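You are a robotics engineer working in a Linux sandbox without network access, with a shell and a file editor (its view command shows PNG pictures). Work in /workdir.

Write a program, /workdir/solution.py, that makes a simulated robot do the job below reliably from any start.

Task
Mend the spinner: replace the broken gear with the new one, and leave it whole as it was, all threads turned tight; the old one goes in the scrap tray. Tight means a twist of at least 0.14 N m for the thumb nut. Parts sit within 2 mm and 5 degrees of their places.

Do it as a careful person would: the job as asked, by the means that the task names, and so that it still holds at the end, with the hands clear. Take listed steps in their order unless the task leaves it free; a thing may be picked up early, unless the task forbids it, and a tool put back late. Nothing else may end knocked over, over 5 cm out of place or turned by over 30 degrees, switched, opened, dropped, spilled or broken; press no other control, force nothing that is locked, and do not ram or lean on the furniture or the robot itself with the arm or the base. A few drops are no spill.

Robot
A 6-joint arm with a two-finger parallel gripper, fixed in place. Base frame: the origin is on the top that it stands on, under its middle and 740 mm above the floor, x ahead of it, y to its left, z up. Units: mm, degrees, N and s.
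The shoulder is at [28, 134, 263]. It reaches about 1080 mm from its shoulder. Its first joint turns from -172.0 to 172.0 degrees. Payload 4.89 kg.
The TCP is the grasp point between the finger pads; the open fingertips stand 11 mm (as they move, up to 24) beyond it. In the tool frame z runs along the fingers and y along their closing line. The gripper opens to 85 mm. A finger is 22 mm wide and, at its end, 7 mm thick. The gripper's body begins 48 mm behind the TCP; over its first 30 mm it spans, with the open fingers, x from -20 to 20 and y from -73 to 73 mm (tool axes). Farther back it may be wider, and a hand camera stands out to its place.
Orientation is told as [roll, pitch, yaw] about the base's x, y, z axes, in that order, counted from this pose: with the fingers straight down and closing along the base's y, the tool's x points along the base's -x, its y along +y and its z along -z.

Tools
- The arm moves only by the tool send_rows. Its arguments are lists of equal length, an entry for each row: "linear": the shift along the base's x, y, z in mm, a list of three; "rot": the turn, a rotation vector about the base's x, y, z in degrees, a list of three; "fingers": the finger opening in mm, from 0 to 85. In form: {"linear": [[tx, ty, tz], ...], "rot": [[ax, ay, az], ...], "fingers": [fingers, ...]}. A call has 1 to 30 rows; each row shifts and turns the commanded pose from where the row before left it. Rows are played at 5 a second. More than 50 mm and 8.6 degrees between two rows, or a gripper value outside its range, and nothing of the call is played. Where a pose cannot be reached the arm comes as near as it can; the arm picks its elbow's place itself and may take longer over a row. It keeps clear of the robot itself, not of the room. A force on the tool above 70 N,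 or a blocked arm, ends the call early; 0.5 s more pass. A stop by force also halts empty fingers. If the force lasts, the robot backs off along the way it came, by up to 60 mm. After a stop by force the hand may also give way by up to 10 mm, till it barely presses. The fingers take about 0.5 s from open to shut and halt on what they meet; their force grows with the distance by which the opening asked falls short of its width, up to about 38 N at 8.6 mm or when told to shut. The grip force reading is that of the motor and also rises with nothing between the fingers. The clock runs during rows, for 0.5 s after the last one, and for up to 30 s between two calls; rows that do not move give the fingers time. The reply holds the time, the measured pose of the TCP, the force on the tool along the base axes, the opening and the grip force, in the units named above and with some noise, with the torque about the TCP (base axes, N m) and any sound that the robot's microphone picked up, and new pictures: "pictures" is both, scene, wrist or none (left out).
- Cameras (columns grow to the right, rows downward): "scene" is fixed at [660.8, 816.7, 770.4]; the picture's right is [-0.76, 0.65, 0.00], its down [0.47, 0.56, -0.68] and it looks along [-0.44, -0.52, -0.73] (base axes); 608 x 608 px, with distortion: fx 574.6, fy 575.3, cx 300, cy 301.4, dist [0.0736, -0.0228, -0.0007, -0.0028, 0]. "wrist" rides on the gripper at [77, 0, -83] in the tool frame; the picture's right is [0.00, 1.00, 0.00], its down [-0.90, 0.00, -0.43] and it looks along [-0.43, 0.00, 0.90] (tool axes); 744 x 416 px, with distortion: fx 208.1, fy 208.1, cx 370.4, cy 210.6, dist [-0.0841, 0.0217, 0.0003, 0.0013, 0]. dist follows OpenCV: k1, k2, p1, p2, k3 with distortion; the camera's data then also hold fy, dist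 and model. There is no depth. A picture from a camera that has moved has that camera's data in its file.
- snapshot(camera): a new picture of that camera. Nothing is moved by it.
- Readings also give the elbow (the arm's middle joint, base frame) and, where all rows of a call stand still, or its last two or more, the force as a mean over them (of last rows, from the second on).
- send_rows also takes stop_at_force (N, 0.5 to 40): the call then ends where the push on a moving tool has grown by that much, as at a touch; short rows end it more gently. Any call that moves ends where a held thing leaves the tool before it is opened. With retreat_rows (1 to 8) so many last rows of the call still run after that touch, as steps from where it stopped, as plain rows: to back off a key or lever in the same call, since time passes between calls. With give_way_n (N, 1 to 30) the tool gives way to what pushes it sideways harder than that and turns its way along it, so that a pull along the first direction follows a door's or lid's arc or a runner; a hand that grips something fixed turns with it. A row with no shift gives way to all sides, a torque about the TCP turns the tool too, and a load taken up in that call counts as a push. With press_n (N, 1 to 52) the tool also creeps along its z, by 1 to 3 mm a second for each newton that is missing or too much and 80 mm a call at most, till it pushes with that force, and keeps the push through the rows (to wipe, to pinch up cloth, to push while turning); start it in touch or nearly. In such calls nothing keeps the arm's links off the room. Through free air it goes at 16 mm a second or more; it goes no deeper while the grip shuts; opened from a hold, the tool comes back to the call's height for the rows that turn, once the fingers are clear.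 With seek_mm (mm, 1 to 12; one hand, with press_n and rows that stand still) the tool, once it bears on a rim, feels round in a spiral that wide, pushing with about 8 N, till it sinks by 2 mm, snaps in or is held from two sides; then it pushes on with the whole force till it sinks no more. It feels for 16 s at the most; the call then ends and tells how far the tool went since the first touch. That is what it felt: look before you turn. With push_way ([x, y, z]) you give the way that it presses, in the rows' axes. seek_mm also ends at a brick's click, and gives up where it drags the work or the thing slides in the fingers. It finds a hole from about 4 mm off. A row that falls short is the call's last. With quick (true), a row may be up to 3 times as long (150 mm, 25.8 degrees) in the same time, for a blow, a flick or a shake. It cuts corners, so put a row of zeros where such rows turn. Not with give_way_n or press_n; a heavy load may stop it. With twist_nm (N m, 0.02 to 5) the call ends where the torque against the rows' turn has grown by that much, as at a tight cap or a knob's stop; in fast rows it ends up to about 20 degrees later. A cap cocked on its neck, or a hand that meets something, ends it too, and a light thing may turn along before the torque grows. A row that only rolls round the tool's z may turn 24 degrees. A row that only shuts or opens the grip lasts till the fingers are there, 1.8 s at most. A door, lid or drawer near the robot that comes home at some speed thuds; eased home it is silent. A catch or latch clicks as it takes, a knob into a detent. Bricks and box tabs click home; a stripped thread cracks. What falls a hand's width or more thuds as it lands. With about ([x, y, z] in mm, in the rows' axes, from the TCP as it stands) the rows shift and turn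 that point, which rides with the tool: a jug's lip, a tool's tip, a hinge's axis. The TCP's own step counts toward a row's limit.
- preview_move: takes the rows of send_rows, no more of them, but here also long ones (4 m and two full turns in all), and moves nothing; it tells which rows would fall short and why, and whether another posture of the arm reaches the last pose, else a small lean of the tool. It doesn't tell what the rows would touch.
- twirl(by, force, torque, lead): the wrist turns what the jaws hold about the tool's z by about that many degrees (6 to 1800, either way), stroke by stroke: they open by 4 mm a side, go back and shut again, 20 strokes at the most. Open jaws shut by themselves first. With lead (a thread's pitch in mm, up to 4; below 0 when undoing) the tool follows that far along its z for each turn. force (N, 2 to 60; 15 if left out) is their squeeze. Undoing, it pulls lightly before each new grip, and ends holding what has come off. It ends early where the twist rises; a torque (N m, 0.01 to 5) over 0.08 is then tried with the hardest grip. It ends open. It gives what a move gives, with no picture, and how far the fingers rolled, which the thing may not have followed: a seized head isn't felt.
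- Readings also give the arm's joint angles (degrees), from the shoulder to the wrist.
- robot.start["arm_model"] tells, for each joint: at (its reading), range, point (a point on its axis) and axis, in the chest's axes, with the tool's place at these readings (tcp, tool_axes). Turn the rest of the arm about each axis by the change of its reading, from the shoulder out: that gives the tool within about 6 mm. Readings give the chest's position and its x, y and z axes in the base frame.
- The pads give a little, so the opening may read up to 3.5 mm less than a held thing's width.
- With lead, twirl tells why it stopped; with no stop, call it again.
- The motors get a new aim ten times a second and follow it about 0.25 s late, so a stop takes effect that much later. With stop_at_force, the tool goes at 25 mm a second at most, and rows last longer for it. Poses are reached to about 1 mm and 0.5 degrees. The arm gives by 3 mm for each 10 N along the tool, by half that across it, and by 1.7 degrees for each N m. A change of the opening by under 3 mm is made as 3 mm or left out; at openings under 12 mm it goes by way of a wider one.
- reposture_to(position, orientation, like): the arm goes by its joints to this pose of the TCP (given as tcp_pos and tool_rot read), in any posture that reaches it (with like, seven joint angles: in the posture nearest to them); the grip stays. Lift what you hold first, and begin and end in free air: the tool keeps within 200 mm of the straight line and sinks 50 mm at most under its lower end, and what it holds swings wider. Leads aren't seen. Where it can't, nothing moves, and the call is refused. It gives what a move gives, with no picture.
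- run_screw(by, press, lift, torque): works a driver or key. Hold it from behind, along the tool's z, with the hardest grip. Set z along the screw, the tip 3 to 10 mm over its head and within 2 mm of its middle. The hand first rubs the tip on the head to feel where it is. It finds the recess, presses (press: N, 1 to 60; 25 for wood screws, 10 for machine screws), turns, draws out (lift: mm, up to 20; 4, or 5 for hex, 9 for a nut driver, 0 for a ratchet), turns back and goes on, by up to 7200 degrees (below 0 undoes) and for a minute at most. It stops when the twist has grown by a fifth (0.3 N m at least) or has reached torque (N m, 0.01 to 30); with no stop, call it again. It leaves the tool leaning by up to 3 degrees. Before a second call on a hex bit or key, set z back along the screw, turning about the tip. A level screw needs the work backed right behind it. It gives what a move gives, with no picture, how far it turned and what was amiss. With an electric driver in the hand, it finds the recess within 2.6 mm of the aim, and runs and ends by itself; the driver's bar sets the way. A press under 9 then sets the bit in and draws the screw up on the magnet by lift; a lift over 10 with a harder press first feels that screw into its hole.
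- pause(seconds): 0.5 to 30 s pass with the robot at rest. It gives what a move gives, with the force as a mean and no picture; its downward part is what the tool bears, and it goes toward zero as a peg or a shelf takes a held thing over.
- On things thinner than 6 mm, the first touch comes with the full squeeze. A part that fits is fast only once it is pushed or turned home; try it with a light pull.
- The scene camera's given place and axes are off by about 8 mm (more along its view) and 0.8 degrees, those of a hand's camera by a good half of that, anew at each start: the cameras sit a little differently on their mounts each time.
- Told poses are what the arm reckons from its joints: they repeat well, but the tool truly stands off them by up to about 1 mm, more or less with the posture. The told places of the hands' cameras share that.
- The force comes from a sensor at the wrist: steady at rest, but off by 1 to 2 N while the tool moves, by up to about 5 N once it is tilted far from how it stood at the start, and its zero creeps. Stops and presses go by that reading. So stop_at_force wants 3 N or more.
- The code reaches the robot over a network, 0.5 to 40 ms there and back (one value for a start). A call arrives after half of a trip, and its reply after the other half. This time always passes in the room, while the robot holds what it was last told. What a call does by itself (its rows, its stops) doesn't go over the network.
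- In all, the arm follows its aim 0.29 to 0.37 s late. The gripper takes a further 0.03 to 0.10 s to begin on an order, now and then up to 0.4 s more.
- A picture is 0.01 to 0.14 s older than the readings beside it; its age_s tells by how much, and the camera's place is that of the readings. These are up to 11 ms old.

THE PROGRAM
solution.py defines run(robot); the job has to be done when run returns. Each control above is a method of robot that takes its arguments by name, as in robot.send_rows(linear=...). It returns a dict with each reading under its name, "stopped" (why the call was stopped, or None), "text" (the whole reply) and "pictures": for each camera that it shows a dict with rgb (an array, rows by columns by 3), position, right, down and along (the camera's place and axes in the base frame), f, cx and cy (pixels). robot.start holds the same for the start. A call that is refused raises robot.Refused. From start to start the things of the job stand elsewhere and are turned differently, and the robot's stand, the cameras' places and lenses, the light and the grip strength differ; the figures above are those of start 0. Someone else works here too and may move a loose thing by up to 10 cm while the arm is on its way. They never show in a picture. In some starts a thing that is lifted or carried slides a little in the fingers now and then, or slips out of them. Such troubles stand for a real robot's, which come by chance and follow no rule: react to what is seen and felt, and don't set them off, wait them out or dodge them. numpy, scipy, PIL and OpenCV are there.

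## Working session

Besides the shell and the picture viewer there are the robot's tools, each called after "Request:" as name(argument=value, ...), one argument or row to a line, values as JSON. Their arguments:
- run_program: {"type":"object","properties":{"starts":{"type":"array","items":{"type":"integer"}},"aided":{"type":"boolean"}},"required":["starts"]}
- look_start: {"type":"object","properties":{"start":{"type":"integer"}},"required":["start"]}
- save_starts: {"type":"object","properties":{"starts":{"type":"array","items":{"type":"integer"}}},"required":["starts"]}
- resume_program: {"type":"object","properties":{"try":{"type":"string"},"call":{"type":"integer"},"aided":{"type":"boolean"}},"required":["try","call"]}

Start 0 reads:
clock: 0.0
tcp_pos: [444.8, 229.5, 265.1]
tool_rot: [0.0, -0.1, 0.2]
force: [0.0, 0.0, 0.0]
wrist_torque: [0.0, 0.0, 0.0]
gripper_width: 85.2
gripper_force: 0.0
joint angles: [13.4, -2.8, 0.0, 120.2, 117.5, 90.0, 13.3]
elbow: [37.8, 1.7, 688.0]
chest position: [0.2, 0.1, 262.9]
chest axes: [[1.0, 0.0, 0.0], [0.0, 1.0, 0.0], [0.0, 0.0, 1.0]]
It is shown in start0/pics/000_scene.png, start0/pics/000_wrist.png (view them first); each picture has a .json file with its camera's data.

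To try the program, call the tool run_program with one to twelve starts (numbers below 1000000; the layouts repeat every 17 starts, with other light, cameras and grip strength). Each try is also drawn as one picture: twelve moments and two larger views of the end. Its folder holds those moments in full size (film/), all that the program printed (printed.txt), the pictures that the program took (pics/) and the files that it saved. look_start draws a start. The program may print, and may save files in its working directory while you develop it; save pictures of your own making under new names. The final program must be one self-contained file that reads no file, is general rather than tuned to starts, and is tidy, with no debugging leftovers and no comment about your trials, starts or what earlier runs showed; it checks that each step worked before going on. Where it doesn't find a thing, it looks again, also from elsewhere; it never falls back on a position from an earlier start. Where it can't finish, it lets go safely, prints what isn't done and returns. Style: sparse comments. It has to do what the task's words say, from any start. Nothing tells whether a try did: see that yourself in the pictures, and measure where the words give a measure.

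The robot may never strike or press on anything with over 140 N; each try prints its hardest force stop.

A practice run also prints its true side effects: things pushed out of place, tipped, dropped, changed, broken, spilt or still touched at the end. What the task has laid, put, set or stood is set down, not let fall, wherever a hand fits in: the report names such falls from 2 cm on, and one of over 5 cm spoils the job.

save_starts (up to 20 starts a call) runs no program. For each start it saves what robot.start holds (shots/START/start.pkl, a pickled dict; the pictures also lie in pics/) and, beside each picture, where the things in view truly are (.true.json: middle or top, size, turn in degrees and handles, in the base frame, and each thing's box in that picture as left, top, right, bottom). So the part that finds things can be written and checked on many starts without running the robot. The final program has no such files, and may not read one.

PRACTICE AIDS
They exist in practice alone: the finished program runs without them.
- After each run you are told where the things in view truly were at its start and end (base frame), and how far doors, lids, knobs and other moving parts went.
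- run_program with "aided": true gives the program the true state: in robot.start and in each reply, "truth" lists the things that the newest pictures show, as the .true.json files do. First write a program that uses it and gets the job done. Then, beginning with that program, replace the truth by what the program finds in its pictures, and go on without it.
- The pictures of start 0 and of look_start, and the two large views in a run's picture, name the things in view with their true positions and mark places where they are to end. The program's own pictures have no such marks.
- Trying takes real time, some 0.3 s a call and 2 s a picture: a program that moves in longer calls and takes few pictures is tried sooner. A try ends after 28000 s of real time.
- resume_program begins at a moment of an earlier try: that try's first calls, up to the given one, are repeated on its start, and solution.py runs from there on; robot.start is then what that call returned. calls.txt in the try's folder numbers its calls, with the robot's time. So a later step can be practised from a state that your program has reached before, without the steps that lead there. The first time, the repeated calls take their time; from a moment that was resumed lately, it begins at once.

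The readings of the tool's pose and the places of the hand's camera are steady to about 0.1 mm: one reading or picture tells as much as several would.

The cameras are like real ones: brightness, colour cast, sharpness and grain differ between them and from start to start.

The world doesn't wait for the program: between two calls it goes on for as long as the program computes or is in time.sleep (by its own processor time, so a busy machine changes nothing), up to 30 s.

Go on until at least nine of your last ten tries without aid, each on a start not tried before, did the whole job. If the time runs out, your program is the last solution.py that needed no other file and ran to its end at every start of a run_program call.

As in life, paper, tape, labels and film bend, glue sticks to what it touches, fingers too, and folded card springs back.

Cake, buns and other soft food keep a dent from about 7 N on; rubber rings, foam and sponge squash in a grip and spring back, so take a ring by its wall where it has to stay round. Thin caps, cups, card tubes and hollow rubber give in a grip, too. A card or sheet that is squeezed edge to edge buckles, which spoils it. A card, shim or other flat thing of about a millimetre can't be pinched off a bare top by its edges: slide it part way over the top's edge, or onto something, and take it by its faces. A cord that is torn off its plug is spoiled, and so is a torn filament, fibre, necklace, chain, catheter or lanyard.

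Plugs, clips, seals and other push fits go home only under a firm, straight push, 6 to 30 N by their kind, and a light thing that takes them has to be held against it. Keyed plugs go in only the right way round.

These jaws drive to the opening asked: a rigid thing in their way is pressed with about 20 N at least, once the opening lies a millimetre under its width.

```bash
cd /workdir; ls -laR . | head -50; cat start0/pics/*.json; nproc; free -g; python3 -c "import cv2, scipy, numpy, sys; print(cv2.__version__, scipy.__version__, numpy.__version__, sys.version)"; pip list 2>/dev/null
```

```text
.:
total 16
drwxr-xr-x  4 agent agent 4096 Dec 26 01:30 .
drwxr-xr-x 22 root  root  4096 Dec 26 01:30 ..
drwxr-xr-x  2 agent agent 4096 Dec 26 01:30 pics
drwxr-xr-x  3 agent agent 4096 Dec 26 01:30 start0

./pics:
total 8
drwxr-xr-x 2 agent agent 4096 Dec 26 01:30 .
drwxr-xr-x 4 agent agent 4096 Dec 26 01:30 ..

./start0:
total 12
drwxr-xr-x 3 agent agent 4096 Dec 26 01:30 .
drwxr-xr-x 4 agent agent 4096 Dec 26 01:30 ..
drwxr-xr-x 2 agent agent 4096 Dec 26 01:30 pics

./start0/pics:
total 1040
drwxr-xr-x 2 agent agent   4096 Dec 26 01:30 .
drwxr-xr-x 3 agent agent   4096 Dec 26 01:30 ..
-rw-r--r-- 1 agent agent    275 Jan  1  1970 000_scene.json
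-rw-r--r-- 1 agent agent 602381 Jan  1  1970 000_scene.png
-rw-r--r-- 1 agent agent    270 Jan  1  1970 000_wrist.json
-rw-r--r-- 1 agent agent 441001 Jan  1  1970 000_wrist.png
{"position": [660.8, 816.7, 770.4], "right": [-0.7622, 0.6473, 0.0], "down": [0.4747, 0.5589, -0.6799], "along": [-0.4401, -0.5182, -0.7333], "f": 574.6, "cx": 300.0, "cy": 301.4, "fy": 575.3, "dist": [0.0736, -0.0228, -0.0007, -0.0028, 0], "model": "radial", "age_s": 0.051}{"position": [368.4, 229.3, 347.7], "right": [-0.0037, 1.0, -0.0004], "down": [0.9022, 0.0036, 0.4314], "along": [0.4314, 0.0013, -0.9022], "f": 208.1, "cx": 370.4, "cy": 210.6, "fy": 208.1, "dist": [-0.0841, 0.0217, 0.0003, 0.0013, 0], "model": "radial", "age_s": 0.05}2
               total        used        free      shared  buff/cache   available
Mem:               3           0           3           0           0           3
Swap:              0           0           0
4.12.0 1.16.1 2.3.5 3.13.15 (main, Aug  5 2026, 12:25:43) [GCC 15.3.0]
```

View /workdir/start0/pics/000_scene.png

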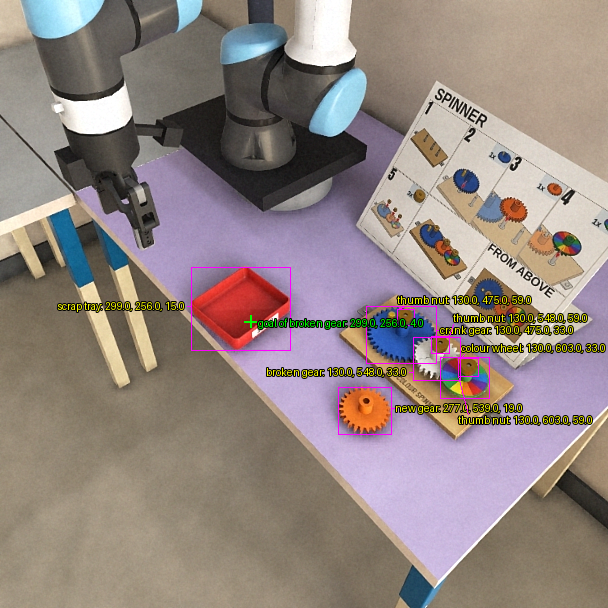

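View /workdir/start0/pics/000_wrist.png

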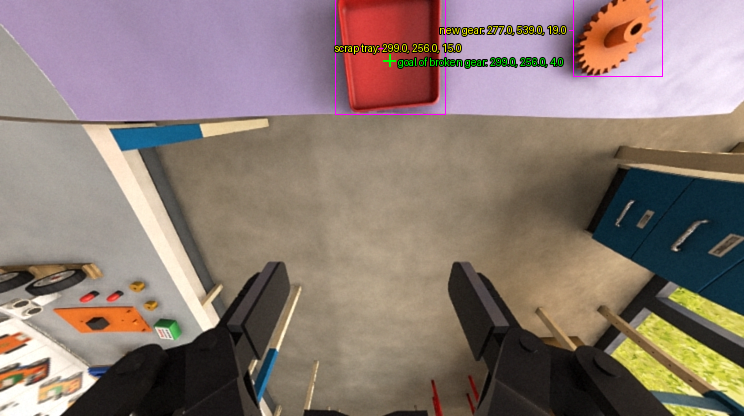

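Request:
save_starts(
  starts=[0,1,2,3,4,5,6,7,8,9,10,11,12,13,14,15,16],
)

```text
shots/0: start.pkl, pics/000_scene.true.json, pics/000_wrist.true.json
shots/1: start.pkl, pics/000_scene.true.json, pics/000_wrist.true.json
shots/2: start.pkl, pics/000_scene.true.json, pics/000_wrist.true.json
shots/3: start.pkl, pics/000_scene.true.json, pics/000_wrist.true.json
shots/4: start.pkl, pics/000_scene.true.json, pics/000_wrist.true.json
shots/5: start.pkl, pics/000_scene.true.json, pics/000_wrist.true.json
shots/6: start.pkl, pics/000_scene.true.json, pics/000_wrist.true.json
shots/7: start.pkl, pics/000_scene.true.json, pics/000_wrist.true.json
shots/8: start.pkl, pics/000_scene.true.json, pics/000_wrist.true.json
shots/9: start.pkl, pics/000_scene.true.json, pics/000_wrist.true.json
shots/10: start.pkl, pics/000_scene.true.json, pics/000_wrist.true.json
shots/11: start.pkl, pics/000_scene.true.json, pics/000_wrist.true.json
shots/12: start.pkl, pics/000_scene.true.json, pics/000_wrist.true.json
shots/13: start.pkl, pics/000_scene.true.json, pics/000_wrist.true.json
shots/14: start.pkl, pics/000_scene.true.json, pics/000_wrist.true.json
shots/15: start.pkl, pics/000_scene.true.json, pics/000_wrist.true.json
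shots/16: start.pkl, pics/000_scene.true.json, pics/000_wrist.true.json
```

```bash
cd /workdir; ls -R shots | head -30; cat shots/0/pics/*.true.json; python3 -c "
import pickle
d=pickle.load(open('shots/0/start.pkl','rb'))
for k,v in d.items():
    if k=='pictures':
        for c,p in v.items(): print(c,{a:(b if a!='rgb' else b.shape) for a,b in p.items()})
    else: print(k,repr(v))
"
```

```text
shots:
0
1
10
11
12
13
14
15
16
2
3
4
5
6
7
8
9

shots/0:
pics
start.pkl

shots/0/pics:
000_scene.json
000_scene.png
000_scene.true.json
000_wrist.json
000_wrist.png
000_wrist.true.json
{"time_s": 0.0, "things": [{"name": "crank gear", "centre": [130.0, 475.0, 33.0], "size": [114.0, 114.0, 38.0], "yaw": 90.0, "tilt": 0, "foot_top_z": [14.0, 52.0], "box": [366, 306, 436, 363]}, {"name": "new gear", "centre": [277.0, 539.0, 19.0], "size": [78.0, 78.0, 38.0], "yaw": -7.0, "tilt": 0, "foot_top_z": [0.0, 38.0], "box": [338, 387, 391, 434]}, {"name": "colour wheel", "centre": [130.0, 603.0, 33.0], "size": [72.0, 72.0, 38.0], "yaw": 90.0, "tilt": 0, "foot_top_z": [14.0, 52.0], "box": [440, 357, 489, 398]}, {"name": "thumb nut", "centre": [130.0, 475.0, 59.0], "size": [26.0, 26.0, 14.0], "yaw": 90.0, "tilt": 0, "foot_top_z": [52.0, 66.0], "box": [397, 309, 414, 325]}, {"name": "thumb nut", "centre": [130.0, 548.0, 59.0], "size": [26.0, 26.0, 14.0], "yaw": 90.0, "tilt": 0, "foot_top_z": [52.0, 66.0], "box": [431, 336, 449, 353]}, {"name": "thumb nut", "centre": [130.0, 603.0, 59.0], "size": [26.0, 26.0, 14.0], "yaw": 90.0, "tilt": 0, "foot_top_z": [52.0, 66.0], "box": [458, 358, 478, 376]}, {"name": "broken gear", "centre": [130.0, 548.0, 33.0], "size": [78.0, 78.0, 38.0], "yaw": 90.0, "tilt": 0, "foot_top_z": [14.0, 52.0], "box": [413, 337, 460, 380]}, {"name": "scrap tray", "top":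 [299.0, 256.0, 4.0], "size": [124.0, 114.0], "yaw": -174.0}, {"name": "scrap tray", "centre": [299.0, 256.0, 15.0], "size": [130.0, 120.0, 30.0], "yaw": -174.0, "tilt": 0, "foot_top_z": [0.0, 30.0], "box": [191, 267, 290, 350]}]}{"time_s": 0.0, "things": [{"name": "crank gear", "centre": [130.0, 475.0, 33.0], "size": [114.0, 114.0, 38.0], "yaw": 90.0, "tilt": 0, "foot_top_z": [14.0, 52.0]}, {"name": "new gear", "centre": [277.0, 539.0, 19.0], "size": [78.0, 78.0, 38.0], "yaw": -7.0, "tilt": 0, "foot_top_z": [0.0, 38.0], "box": [573, -14, 662, 76]}, {"name": "colour wheel", "centre": [130.0, 603.0, 33.0], "size": [72.0, 72.0, 38.0], "yaw": 90.0, "tilt": 0, "foot_top_z": [14.0, 52.0]}, {"name": "thumb nut", "centre": [130.0, 475.0, 59.0], "size": [26.0, 26.0, 14.0], "yaw": 90.0, "tilt": 0, "foot_top_z": [52.0, 66.0]}, {"name": "thumb nut", "centre": [130.0, 548.0, 59.0], "size": [26.0, 26.0, 14.0], "yaw": 90.0, "tilt": 0, "foot_top_z": [52.0, 66.0]}, {"name": "thumb nut", "centre": [130.0, 603.0, 59.0], "size": [26.0, 26.0, 14.0], "yaw": 90.0, "tilt": 0, "foot_top_z": [52.0, 66.0]}, {"name": "broken gear", "centre": [130.0, 548.0, 33.0], "size": [78.0, 78.0, 38.0], "yaw": 90.0, "tilt": 0, "foot_top_z": [14.0, 52.0]}, {"name": "scrap tray", "top": [299.0, 256.0, 4.0], "size": [124.0, 114.0], "yaw": -174.0}, {"name": "scrap tray", "centre": [299.0, 256.0, 15.0], "size": [130.0, 120.0, 30.0], "yaw": -174.0, "tilt": 0, "foot_top_z": [0.0, 30.0], "box": [335, -15, 445, 114]}]}stopped None
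text 'clock: 0.0\ntcp_pos: [444.8, 229.5, 265.1]\ntool_rot: [0.0, -0.1, 0.2]\nforce: [0.0, 0.0, 0.0]\nwrist_torque: [0.0, 0.0, 0.0]\ngripper_width: 85.2\ngripper_force: 0.0\njoint angles: [13.4, -2.8, 0.0, 120.2, 117.5, 90.0, 13.3]\nelbow: [37.8, 1.7, 688.0]\nchest position: [0.2, 0.1, 262.9]\nchest axes: [[1.0, 0.0, 0.0], [0.0, 1.0, 0.0], [0.0, 0.0, 1.0]]'
clock 0.0
tcp_pos [444.8, 229.5, 265.1]
tool_rot [0.0, -0.1, 0.2]
force [0.0, 0.0, 0.0]
wrist_torque [0.0, 0.0, 0.0]
gripper_width 85.2
gripper_force 0.0
joint angles [13.4, -2.8, 0.0, 120.2, 117.5, 90.0, 13.3]
elbow [37.8, 1.7, 688.0]
chest position [0.2, 0.1, 262.9]
chest axes [[1.0, 0.0, 0.0], [0.0, 1.0, 0.0], [0.0, 0.0, 1.0]]
scene {'position': array([660.8, 816.7, 770.4]), 'right': array([-0.7622,  0.6473,  0.    ]), 'down': array([ 0.4747,  0.5589, -0.6799]), 'along': array([-0.4401, -0.5182, -0.7333]), 'f': 574.6, 'cx': 300.0, 'cy': 301.4, 'fy': 575.3, 'dist': array([ 0.0736, -0.0228, -0.0007, -0.0028,  0.    ]), 'model': 'radial', 'age_s': 0.051, 'rgb': (608, 608, 3)}
wrist {'position': array([368.4, 229.3, 347.7]), 'right': array([-3.7e-03,  1.0e+00, -4.0e-04]), 'down': array([0.9022, 0.0036, 0.4314]), 'along': array([ 0.4314,  0.0013, -0.9022]), 'f': 208.1, 'cx': 370.4, 'cy': 210.6, 'fy': 208.1, 'dist': array([-0.0841,  0.0217,  0.0003,  0.0013,  0.    ]), 'model': 'radial', 'age_s': 0.05, 'rgb': (416, 744, 3)}
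arm_model {'at': [13.43, -2.83, 0.0, 120.23, 117.52, 90.02, 13.27], 'range': [[-170.0, 170.0], [-95.0, 112.0], [0.0, 0.0], [2.0, 164.0], [-66.0, 273.0], [-170.0, 170.0], [-175.0, 175.0]], 'point': [[60.0, 0.0, 0.0], [27.9, 134.2, 0.0], [27.9, 134.2, 0.0], [38.0, 1.9, 424.5], [376.5, 82.8, 244.1], [347.0, 206.3, 244.1], [444.4, 229.5, 144.3]], 'axis': [[0.0, 0.0, 1.0], [-0.2323, 0.9726, 0.0], [0.0, 0.0, 0.0], [-0.2323, 0.9726, 0.0], [0.2323, -0.9726, 0.0], [-0.9726, -0.2323, -0.002], [0.0021, 0.0001, -1.0]], 'slides': [False, False, False, False, False, False, False], 'tcp': [444.7, 229.6, 2.3], 'tool_axes': [[-1.0, -0.0028, -0.0021], [-0.0028, 1.0, 0.0001], [0.0021, 0.0001, -1.0]]}
```

```bash
cd /workdir; python3 -c "
import json,pickle
for s in range(17):
    d=pickle.load(open(f'shots/{s}/start.pkl','rb'))
    print(s,d['tcp_pos'],d['tool_rot'],d['joint angles'],d['chest position'],d['pictures']['scene']['position'],d['pictures']['scene']['f'],d['pictures']['scene']['rgb'].shape,d['pictures']['wrist']['f'],d['pictures']['wrist']['rgb'].shape)
    for t in json.load(open(f'shots/{s}/pics/000_scene.true.json'))['things']:
        if 'centre' in t: print('    ',t['name'],t['centre'],t['size'],t['yaw'],t['tilt'],t.get('box'))
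"
python3 -c "
from PIL import Image
for k,r in enumerate([range(0,6),range(6,12),range(12,17)]):
    W=Image.new('RGB',(608*3,608*2))
    for i,s in enumerate(r):
        W.paste(Image.open(f'shots/{s}/pics/000_scene.png'),(608*(i%3),608*(i//3)))
    W.save(f'pics/m{k}.png')
"
```

```text
0 [444.8, 229.5, 265.1] [0.0, -0.1, 0.2] [13.4, -2.8, 0.0, 120.2, 117.5, 90.0, 13.3] [0.2, 0.1, 262.9] [660.8 816.7 770.4] 574.6 (608, 608, 3) 208.1 (416, 744, 3)
     crank gear [130.0, 475.0, 33.0] [114.0, 114.0, 38.0] 90.0 0 [366, 306, 436, 363]
     new gear [277.0, 539.0, 19.0] [78.0, 78.0, 38.0] -7.0 0 [338, 387, 391, 434]
     colour wheel [130.0, 603.0, 33.0] [72.0, 72.0, 38.0] 90.0 0 [440, 357, 489, 398]
     thumb nut [130.0, 475.0, 59.0] [26.0, 26.0, 14.0] 90.0 0 [397, 309, 414, 325]
     thumb nut [130.0, 548.0, 59.0] [26.0, 26.0, 14.0] 90.0 0 [431, 336, 449, 353]
     thumb nut [130.0, 603.0, 59.0] [26.0, 26.0, 14.0] 90.0 0 [458, 358, 478, 376]
     broken gear [130.0, 548.0, 33.0] [78.0, 78.0, 38.0] 90.0 0 [413, 337, 460, 380]
     scrap tray [299.0, 256.0, 15.0] [130.0, 120.0, 30.0] -174.0 0 [191, 267, 290, 350]
1 [190.3, 599.9, 366.1] [0.0, 0.0, 0.0] [65.2, 15.3, 0.0, 84.2, 99.5, 90.0, 65.2] [0.0, 0.1, 262.9] [1067.6  388.9 1091.9] 812.4 (608, 608, 3) 208.1 (416, 744, 3)
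     crank gear [428.0, 386.0, 33.0] [114.0, 114.0, 38.0] 45.0 0 [288, 341, 363, 409]
     new gear [452.0, 214.0, 19.0] [78.0, 78.0, 38.0] -66.0 0 [185, 361, 237, 408]
     colour wheel [518.0, 476.0, 33.0] [72.0, 72.0, 38.0] 45.0 0 [361, 403, 411, 449]
     thumb nut [428.0, 386.0, 59.0] [26.0, 26.0, 14.0] 45.0 0 [317, 350, 335, 368]
     thumb nut [479.0, 437.0, 59.0] [26.0, 26.0, 14.0] 45.0 0 [351, 382, 369, 400]
     thumb nut [518.0, 476.0, 59.0] [26.0, 26.0, 14.0] 45.0 0 [378, 407, 396, 426]
     broken gear [479.0, 437.0, 33.0] [78.0, 78.0, 38.0] 45.0 0 [336, 378, 386, 428]
     leaflet [132.0, 445.0, 133.0] [420.0, 193.0, 265.0] 42.0 0 [250, 33, 510, 342]
2 [390.1, 391.3, 362.7] [0.0, 0.0, 0.0] [34.7, 1.5, 0.0, 100.7, 102.2, 90.0, 34.7] [-0.1, -0.0, 263.1] [ 855.4 1076.6  898.9] 812.4 (608, 608, 3) 208.1 (416, 744, 3)
     crank gear [130.0, 575.0, 33.0] [114.0, 114.0, 38.0] 90.0 0 [320, 364, 394, 421]
     new gear [255.0, 363.0, 19.0] [78.0, 78.0, 38.0] -115.0 0 [176, 353, 226, 392]
     colour wheel [130.0, 703.0, 33.0] [72.0, 72.0, 38.0] 90.0 0 [404, 405, 455, 446]
     thumb nut [130.0, 575.0, 59.0] [26.0, 26.0, 14.0] 90.0 0 [351, 361, 368, 378]
     thumb nut [130.0, 648.0, 59.0] [26.0, 26.0, 14.0] 90.0 0 [390, 384, 409, 402]
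     thumb nut [130.0, 703.0, 59.0] [26.0, 26.0, 14.0] 90.0 0 [422, 402, 441, 421]
     broken gear [130.0, 648.0, 33.0] [78.0, 78.0, 38.0] 90.0 0 [372, 390, 422, 431]
3 [-35.0, 447.3, 265.9] [-0.1, 0.0, 0.0] [85.0, -1.4, 0.0, 118.8, 117.2, 90.0, 84.9] [0.0, 0.1, 263.0] [442.3  43.3 791.3] 582.7 (608, 608, 3) 208.1 (416, 744, 3)
     crank gear [180.0, 575.0, 33.0] [114.0, 114.0, 38.0] 90.0 0 [287, 322, 357, 380]
     new gear [267.0, 421.0, 19.0] [78.0, 78.0, 38.0] -50.0 0 [299, 424, 353, 477]
     colour wheel [180.0, 703.0, 33.0] [72.0, 72.0, 38.0] 90.0 0 [336, 279, 377, 309]
     thumb nut [180.0, 575.0, 59.0] [26.0, 26.0, 14.0] 90.0 0 [314, 325, 331, 342]
     thumb nut [180.0, 648.0, 59.0] [26.0, 26.0, 14.0] 90.0 0 [335, 296, 351, 311]
     thumb nut [180.0, 703.0, 59.0] [26.0, 26.0, 14.0] 90.0 0 [350, 275, 365, 290]
     broken gear [180.0, 648.0, 33.0] [78.0, 78.0, 38.0] 90.0 0 [319, 299, 366, 336]
     leaflet [-84.0, 413.0, 133.0] [420.0, 193.0, 265.0] 84.0 0 [-13, 152, 258, 500]
     scrap tray [130.0, 360.0, 15.0] [130.0, 120.0, 30.0] 94.0 0 [162, 389, 277, 499]
4 [-202.3, 571.5, 370.5] [0.0, 0.0, 0.0] [102.3, 17.3, 0.0, 81.0, 98.3, 90.0, 102.3] [0.0, -0.2, 262.9] [392.1 139.9 794. ] 657.6 (608, 608, 3) 208.1 (416, 744, 3)
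     crank gear [80.0, 575.0, 33.0] [114.0, 114.0, 38.0] 90.0 0 [237, 348, 318, 418]
     new gear [214.0, 440.0, 19.0] [78.0, 78.0, 38.0] -89.0 0 [276, 477, 340, 541]
     colour wheel [80.0, 703.0, 33.0] [72.0, 72.0, 38.0] 90.0 0 [300, 298, 347, 335]
     thumb nut [80.0, 575.0, 59.0] [26.0, 26.0, 14.0] 90.0 0 [268, 353, 286, 373]
     thumb nut [80.0, 648.0, 59.0] [26.0, 26.0, 14.0] 90.0 0 [296, 319, 314, 338]
     thumb nut [80.0, 703.0, 59.0] [26.0, 26.0, 14.0] 90.0 0 [315, 296, 333, 313]
     broken gear [80.0, 648.0, 33.0] [78.0, 78.0, 38.0] 90.0 0 [278, 323, 331, 365]
     leaflet [-223.0, 554.0, 133.0] [420.0, 193.0, 265.0] 97.0 0 [-16, 85, 228, 443]
5 [193.8, 456.5, 343.3] [0.0, 0.0, 0.0] [57.3, -3.0, 0.0, 108.1, 105.1, 90.0, 57.3] [0.2, -0.0, 262.9] [453.2 920.  769.4] 733.8 (608, 608, 3) 208.1 (416, 744, 3)
     crank gear [80.0, 575.0, 33.0] [114.0, 114.0, 38.0] 90.0 0 [315, 345, 409, 426]
     new gear [222.0, 450.0, 19.0] [78.0, 78.0, 38.0] 145.0 0 [177, 356, 241, 412]
     colour wheel [80.0, 703.0, 33.0] [72.0, 72.0, 38.0] 90.0 0 [407, 419, 472, 478]
     thumb nut [80.0, 575.0, 59.0] [26.0, 26.0, 14.0] 90.0 0 [353, 352, 374, 374]
     thumb nut [80.0, 648.0, 59.0] [26.0, 26.0, 14.0] 90.0 0 [396, 391, 419, 415]
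     thumb nut [80.0, 703.0, 59.0] [26.0, 26.0, 14.0] 90.0 0 [431, 423, 455, 449]
     broken gear [80.0, 648.0, 33.0] [78.0, 78.0, 38.0] 90.0 0 [375, 389, 437, 451]
     scrap tray [30.0, 360.0, 15.0] [130.0, 120.0, 30.0] 94.0 0 [224, 220, 344, 320]
6 [13.5, 518.2, 318.2] [0.0, 0.0, 0.0] [80.2, 4.3, 0.0, 104.6, 108.9, 90.0, 80.2] [-0.1, 0.1, 263.0] [ 399.8 -135.7  625.4] 587.9 (608, 608, 3) 208.1 (416, 744, 3)
     crank gear [130.0, 575.0, 33.0] [114.0, 114.0, 38.0] 90.0 0 [295, 342, 364, 388]
     new gear [227.0, 435.0, 19.0] [78.0, 78.0, 38.0] -116.0 0 [328, 419, 384, 464]
     colour wheel [130.0, 703.0, 33.0] [72.0, 72.0, 38.0] 90.0 0 [336, 305, 375, 329]
     thumb nut [130.0, 575.0, 59.0] [26.0, 26.0, 14.0] 90.0 0 [322, 335, 338, 350]
     thumb nut [130.0, 648.0, 59.0] [26.0, 26.0, 14.0] 90.0 0 [338, 313, 354, 326]
     thumb nut [130.0, 703.0, 59.0] [26.0, 26.0, 14.0] 90.0 0 [349, 297, 364, 310]
     broken gear [130.0, 648.0, 33.0] [78.0, 78.0, 38.0] 90.0 0 [322, 321, 367, 350]
     leaflet [-167.0, 416.0, 133.0] [420.0, 193.0, 265.0] 82.0 0 [-13, 177, 248, 497]
     scrap tray [80.0, 360.0, 15.0] [130.0, 120.0, 30.0] 94.0 0 [179, 398, 294, 496]
7 [-206.6, 418.5, 370.6] [0.0, 0.0, 0.0] [106.8, -1.0, 0.0, 102.0, 101.1, 90.0, 106.9] [-0.0, 0.1, 262.9] [ 446.9 1104.5  576.3] 707.2 (608, 608, 3) 208.1 (416, 744, 3)
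     crank gear [80.0, 575.0, 33.0] [114.0, 114.0, 38.0] 90.0 0 [301, 387, 397, 457]
     new gear [167.0, 322.0, 19.0] [78.0, 78.0, 38.0] 150.0 0 [172, 318, 228, 355]
     colour wheel [80.0, 703.0, 33.0] [72.0, 72.0, 38.0] 90.0 0 [380, 454, 451, 509]
     thumb nut [80.0, 575.0, 59.0] [26.0, 26.0, 14.0] 90.0 0 [339, 381, 362, 402]
     thumb nut [80.0, 648.0, 59.0] [26.0, 26.0, 14.0] 90.0 0 [375, 417, 399, 440]
     thumb nut [80.0, 703.0, 59.0] [26.0, 26.0, 14.0] 90.0 0 [405, 448, 431, 473]
     broken gear [80.0, 648.0, 33.0] [78.0, 78.0, 38.0] 90.0 0 [353, 426, 419, 481]
     leaflet [-183.0, 426.0, 133.0] [420.0, 193.0, 265.0] 95.0 0 [310, 99, 612, 415]
     scrap tray [30.0, 360.0, 15.0] [130.0, 120.0, 30.0] 94.0 0 [242, 286, 356, 365]
8 [545.3, -240.6, 359.3] [0.0, 0.0, 0.0] [-40.7, 5.7, 0.0, 96.8, 102.5, 90.0, -40.6] [0.0, 0.0, 263.1] [ 629.3 -917.6  627.1] 771.0 (608, 608, 3) 208.1 (416, 744, 3)
     crank gear [492.0, -322.0, 33.0] [114.0, 114.0, 38.0] -45.0 0 [279, 372, 383, 452]
     new gear [314.0, -345.0, 19.0] [78.0, 78.0, 38.0] 173.0 0 [136, 368, 208, 422]
     colour wheel [582.0, -412.0, 33.0] [72.0, 72.0, 38.0] -45.0 0 [362, 451, 437, 512]
     thumb nut [492.0, -322.0, 59.0] [26.0, 26.0, 14.0] -45.0 0 [320, 368, 345, 392]
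     thumb nut [543.0, -373.0, 59.0] [26.0, 26.0, 14.0] -45.0 0 [356, 411, 383, 437]
     thumb nut [582.0, -412.0, 59.0] [26.0, 26.0, 14.0] -45.0 0 [387, 448, 415, 476]
     broken gear [543.0, -373.0, 33.0] [78.0, 78.0, 38.0] -45.0 0 [334, 418, 406, 480]
     leaflet [621.0, -14.0, 133.0] [420.0, 193.0, 265.0] -37.0 0 [327, 47, 612, 400]
     scrap tray [375.0, -134.0, 15.0] [130.0, 120.0, 30.0] -41.0 0 [219, 251, 344, 343]
9 [491.8, -79.9, 292.6] [0.0, 0.0, 0.0] [-28.3, -5.9, 0.0, 118.5, 112.6, 90.0, -28.3] [0.1, 0.1, 263.2] [ 711.8 -937.6  646.1] 584.3 (608, 608, 3) 208.1 (416, 744, 3)
     crank gear [315.0, -428.0, 33.0] [114.0, 114.0, 38.0] -45.0 0 [263, 350, 337, 400]
     new gear [64.0, -337.0, 19.0] [78.0, 78.0, 38.0] 104.0 0 [203, 277, 245, 306]
     colour wheel [405.0, -518.0, 33.0] [72.0, 72.0, 38.0] -45.0 0 [284, 412, 337, 455]
     thumb nut [315.0, -428.0, 59.0] [26.0, 26.0, 14.0] -45.0 0 [291, 346, 309, 363]
     thumb nut [366.0, -479.0, 59.0] [26.0, 26.0, 14.0] -45.0 0 [297, 380, 315, 399]
     thumb nut [405.0, -518.0, 59.0] [26.0, 26.0, 14.0] -45.0 0 [302, 409, 321, 429]
     broken gear [366.0, -479.0, 33.0] [78.0, 78.0, 38.0] -45.0 0 [278, 387, 333, 421]
     leaflet [446.0, -179.0, 133.0] [420.0, 193.0, 265.0] -34.0 0 [353, 138, 610, 446]
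     scrap tray [198.0, -240.0, 15.0] [130.0, 120.0, 30.0] -41.0 0 [277, 266, 353, 324]
10 [575.7, -133.0, 339.6] [0.0, 0.0, 0.0] [-29.0, 5.1, 0.0, 100.4, 105.5, 90.0, -29.0] [-0.0, 0.1, 263.1] [ 412.8 -897.   743.5] 804.3 (608, 608, 3) 208.1 (416, 744, 3)
     crank gear [492.0, -322.0, 33.0] [114.0, 114.0, 38.0] -45.0 0 [328, 365, 428, 449]
     new gear [276.0, -248.0, 19.0] [78.0, 78.0, 38.0] -60.0 0 [167, 328, 231, 380]
     colour wheel [582.0, -412.0, 33.0] [72.0, 72.0, 38.0] -45.0 0 [433, 437, 503, 498]
     thumb nut [492.0, -322.0, 59.0] [26.0, 26.0, 14.0] -45.0 0 [370, 369, 393, 393]
     thumb nut [543.0, -373.0, 59.0] [26.0, 26.0, 14.0] -45.0 0 [419, 408, 444, 432]
     thumb nut [582.0, -412.0, 59.0] [26.0, 26.0, 14.0] -45.0 0 [459, 438, 486, 465]
     broken gear [543.0, -373.0, 33.0] [78.0, 78.0, 38.0] -45.0 0 [395, 409, 462, 471]
     leaflet [591.0, -40.0, 133.0] [420.0, 193.0, 265.0] -57.0 0 [305, 7, 612, 384]
     scrap tray [375.0, -134.0, 15.0] [130.0, 120.0, 30.0] -41.0 0 [221, 242, 349, 344]
11 [419.8, 456.6, 272.3] [-0.1, 0.0, 0.3] [38.5, 14.7, 0.0, 99.3, 114.0, 90.1, 38.2] [-0.1, -0.1, 263.0] [333.4 997.9 795.6] 751.8 (608, 608, 3) 208.1 (416, 744, 3)
     crank gear [80.0, 575.0, 33.0] [114.0, 114.0, 38.0] 90.0 0 [275, 342, 368, 424]
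     new gear [219.0, 389.0, 19.0] [78.0, 78.0, 38.0] 86.0 0 [130, 296, 190, 346]
     colour wheel [80.0, 703.0, 33.0] [72.0, 72.0, 38.0] 90.0 0 [345, 429, 410, 489]
     thumb nut [80.0, 575.0, 59.0] [26.0, 26.0, 14.0] 90.0 0 [311, 350, 333, 373]
     thumb nut [80.0, 648.0, 59.0] [26.0, 26.0, 14.0] 90.0 0 [342, 396, 365, 421]
     thumb nut [80.0, 703.0, 59.0] [26.0, 26.0, 14.0] 90.0 0 [366, 434, 392, 460]
     broken gear [80.0, 648.0, 33.0] [78.0, 78.0, 38.0] 90.0 0 [323, 393, 386, 454]
12 [305.0, 336.6, 270.6] [0.0, -0.1, 0.0] [35.2, -7.9, 0.0, 123.9, 116.0, 90.0, 35.2] [0.1, -0.1, 263.1] [ 366.9 1014.4  740. ] 739.9 (608, 608, 3) 208.1 (416, 744, 3)
     crank gear [80.0, 575.0, 33.0] [114.0, 114.0, 38.0] 90.0 0 [273, 356, 370, 439]
     new gear [216.0, 419.0, 19.0] [78.0, 78.0, 38.0] 0.0 0 [131, 326, 195, 379]
     colour wheel [80.0, 703.0, 33.0] [72.0, 72.0, 38.0] 90.0 0 [349, 443, 418, 505]
     thumb nut [80.0, 575.0, 59.0] [26.0, 26.0, 14.0] 90.0 0 [311, 361, 335, 385]
     thumb nut [80.0, 648.0, 59.0] [26.0, 26.0, 14.0] 90.0 0 [345, 407, 370, 433]
     thumb nut [80.0, 703.0, 59.0] [26.0, 26.0, 14.0] 90.0 0 [373, 446, 399, 473]
     broken gear [80.0, 648.0, 33.0] [78.0, 78.0, 38.0] 90.0 0 [325, 406, 391, 470]
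     scrap tray [30.0, 360.0, 15.0] [130.0, 120.0, 30.0] 94.0 0 [215, 223, 335, 321]
13 [-285.1, 467.4, 309.3] [0.0, 0.0, 0.0] [113.1, 12.8, 0.0, 96.0, 108.7, 90.0, 113.1] [-0.0, 0.1, 262.9] [ 432.4 1445.2  792.3] 812.4 (608, 608, 3) 208.1 (416, 744, 3)
     crank gear [80.0, 575.0, 33.0] [114.0, 114.0, 38.0] 90.0 0 [262, 364, 338, 417]
     new gear [199.0, 366.0, 19.0] [78.0, 78.0, 38.0] -87.0 0 [159, 320, 208, 352]
     colour wheel [80.0, 703.0, 33.0] [72.0, 72.0, 38.0] 90.0 0 [310, 417, 362, 457]
     thumb nut [80.0, 575.0, 59.0] [26.0, 26.0, 14.0] 90.0 0 [291, 358, 309, 374]
     thumb nut [80.0, 648.0, 59.0] [26.0, 26.0, 14.0] 90.0 0 [310, 387, 329, 404]
     thumb nut [80.0, 703.0, 59.0] [26.0, 26.0, 14.0] 90.0 0 [327, 410, 346, 429]
     broken gear [80.0, 648.0, 33.0] [78.0, 78.0, 38.0] 90.0 0 [294, 395, 348, 434]
     leaflet [-236.0, 579.0, 133.0] [420.0, 193.0, 265.0] 93.0 0 [366, 142, 610, 449]
     scrap tray [30.0, 360.0, 15.0] [130.0, 120.0, 30.0] 94.0 0 [233, 277, 325, 344]
14 [-44.3, 554.7, 354.7] [0.0, 0.0, 0.0] [86.9, 8.9, 0.0, 93.8, 102.7, 90.0, 86.9] [-0.2, 0.2, 263.1] [864.5 -95.6 733.2] 812.4 (608, 608, 3) 208.1 (416, 744, 3)
     crank gear [80.0, 575.0, 33.0] [114.0, 114.0, 38.0] 90.0 0 [259, 340, 333, 386]
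     new gear [163.0, 374.0, 19.0] [78.0, 78.0, 38.0] -70.0 0 [191, 426, 250, 469]
     colour wheel [80.0, 703.0, 33.0] [72.0, 72.0, 38.0] 90.0 0 [338, 312, 378, 342]
     thumb nut [80.0, 575.0, 59.0] [26.0, 26.0, 14.0] 90.0 0 [288, 330, 305, 345]
     thumb nut [80.0, 648.0, 59.0] [26.0, 26.0, 14.0] 90.0 0 [323, 314, 340, 329]
     thumb nut [80.0, 703.0, 59.0] [26.0, 26.0, 14.0] 90.0 0 [349, 303, 365, 318]
     broken gear [80.0, 648.0, 33.0] [78.0, 78.0, 38.0] 90.0 0 [306, 326, 356, 354]
     leaflet [-211.0, 441.0, 133.0] [420.0, 193.0, 265.0] 104.0 0 [-13, 131, 247, 406]
     scrap tray [30.0, 360.0, 15.0] [130.0, 120.0, 30.0] 94.0 0 [96, 361, 218, 448]
15 [95.2, 554.1, 352.0] [0.0, 0.0, 0.0] [72.4, 7.8, 0.0, 95.5, 103.3, 90.0, 72.4] [-0.0, -0.0, 263.1] [ 645.4 1301.3  761.3] 812.4 (608, 608, 3) 208.1 (416, 744, 3)
     crank gear [30.0, 575.0, 33.0] [114.0, 114.0, 38.0] 90.0 0 [315, 347, 390, 400]
     new gear [194.0, 330.0, 19.0] [78.0, 78.0, 38.0] 118.0 0 [150, 318, 201, 352]
     colour wheel [30.0, 703.0, 33.0] [72.0, 72.0, 38.0] 90.0 0 [387, 392, 440, 432]
     thumb nut [30.0, 575.0, 59.0] [26.0, 26.0, 14.0] 90.0 0 [345, 341, 364, 357]
     thumb nut [30.0, 648.0, 59.0] [26.0, 26.0, 14.0] 90.0 0 [378, 365, 397, 382]
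     thumb nut [30.0, 703.0, 59.0] [26.0, 26.0, 14.0] 90.0 0 [404, 386, 424, 404]
     broken gear [30.0, 648.0, 33.0] [78.0, 78.0, 38.0] 90.0 0 [362, 375, 412, 413]
     scrap tray [31.0, 402.0, 15.0] [130.0, 120.0, 30.0] -70.0 0 [234, 287, 337, 357]
     leaflet [-252.0, 505.0, 133.0] [420.0, 193.0, 265.0] 82.0 0 [345, 107, 602, 385]
16 [131.0, 433.7, 302.4] [0.0, 0.0, 0.1] [62.9, -6.4, 0.0, 117.5, 111.1, 90.0, 62.9] [0.2, 0.1, 263.0] [ 471.6 1422.7  826.9] 812.4 (608, 608, 3) 208.1 (416, 744, 3)
     crank gear [130.0, 575.0, 33.0] [114.0, 114.0, 38.0] 90.0 0 [262, 340, 339, 395]
     new gear [241.0, 387.0, 19.0] [78.0, 78.0, 38.0] -79.0 0 [168, 298, 217, 331]
     colour wheel [130.0, 703.0, 33.0] [72.0, 72.0, 38.0] 90.0 0 [310, 397, 363, 437]
     thumb nut [130.0, 575.0, 59.0] [26.0, 26.0, 14.0] 90.0 0 [292, 336, 310, 352]
     thumb nut [130.0, 648.0, 59.0] [26.0, 26.0, 14.0] 90.0 0 [311, 366, 330, 384]
     thumb nut [130.0, 703.0, 59.0] [26.0, 26.0, 14.0] 90.0 0 [327, 391, 347, 410]
     broken gear [130.0, 648.0, 33.0] [78.0, 78.0, 38.0] 90.0 0 [294, 374, 348, 413]
     scrap tray [80.0, 360.0, 15.0] [130.0, 120.0, 30.0] 94.0 0 [234, 249, 327, 318]
     leaflet [-129.0, 592.0, 133.0] [420.0, 193.0, 265.0] 99.0 0 [333, 126, 611, 449]
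```

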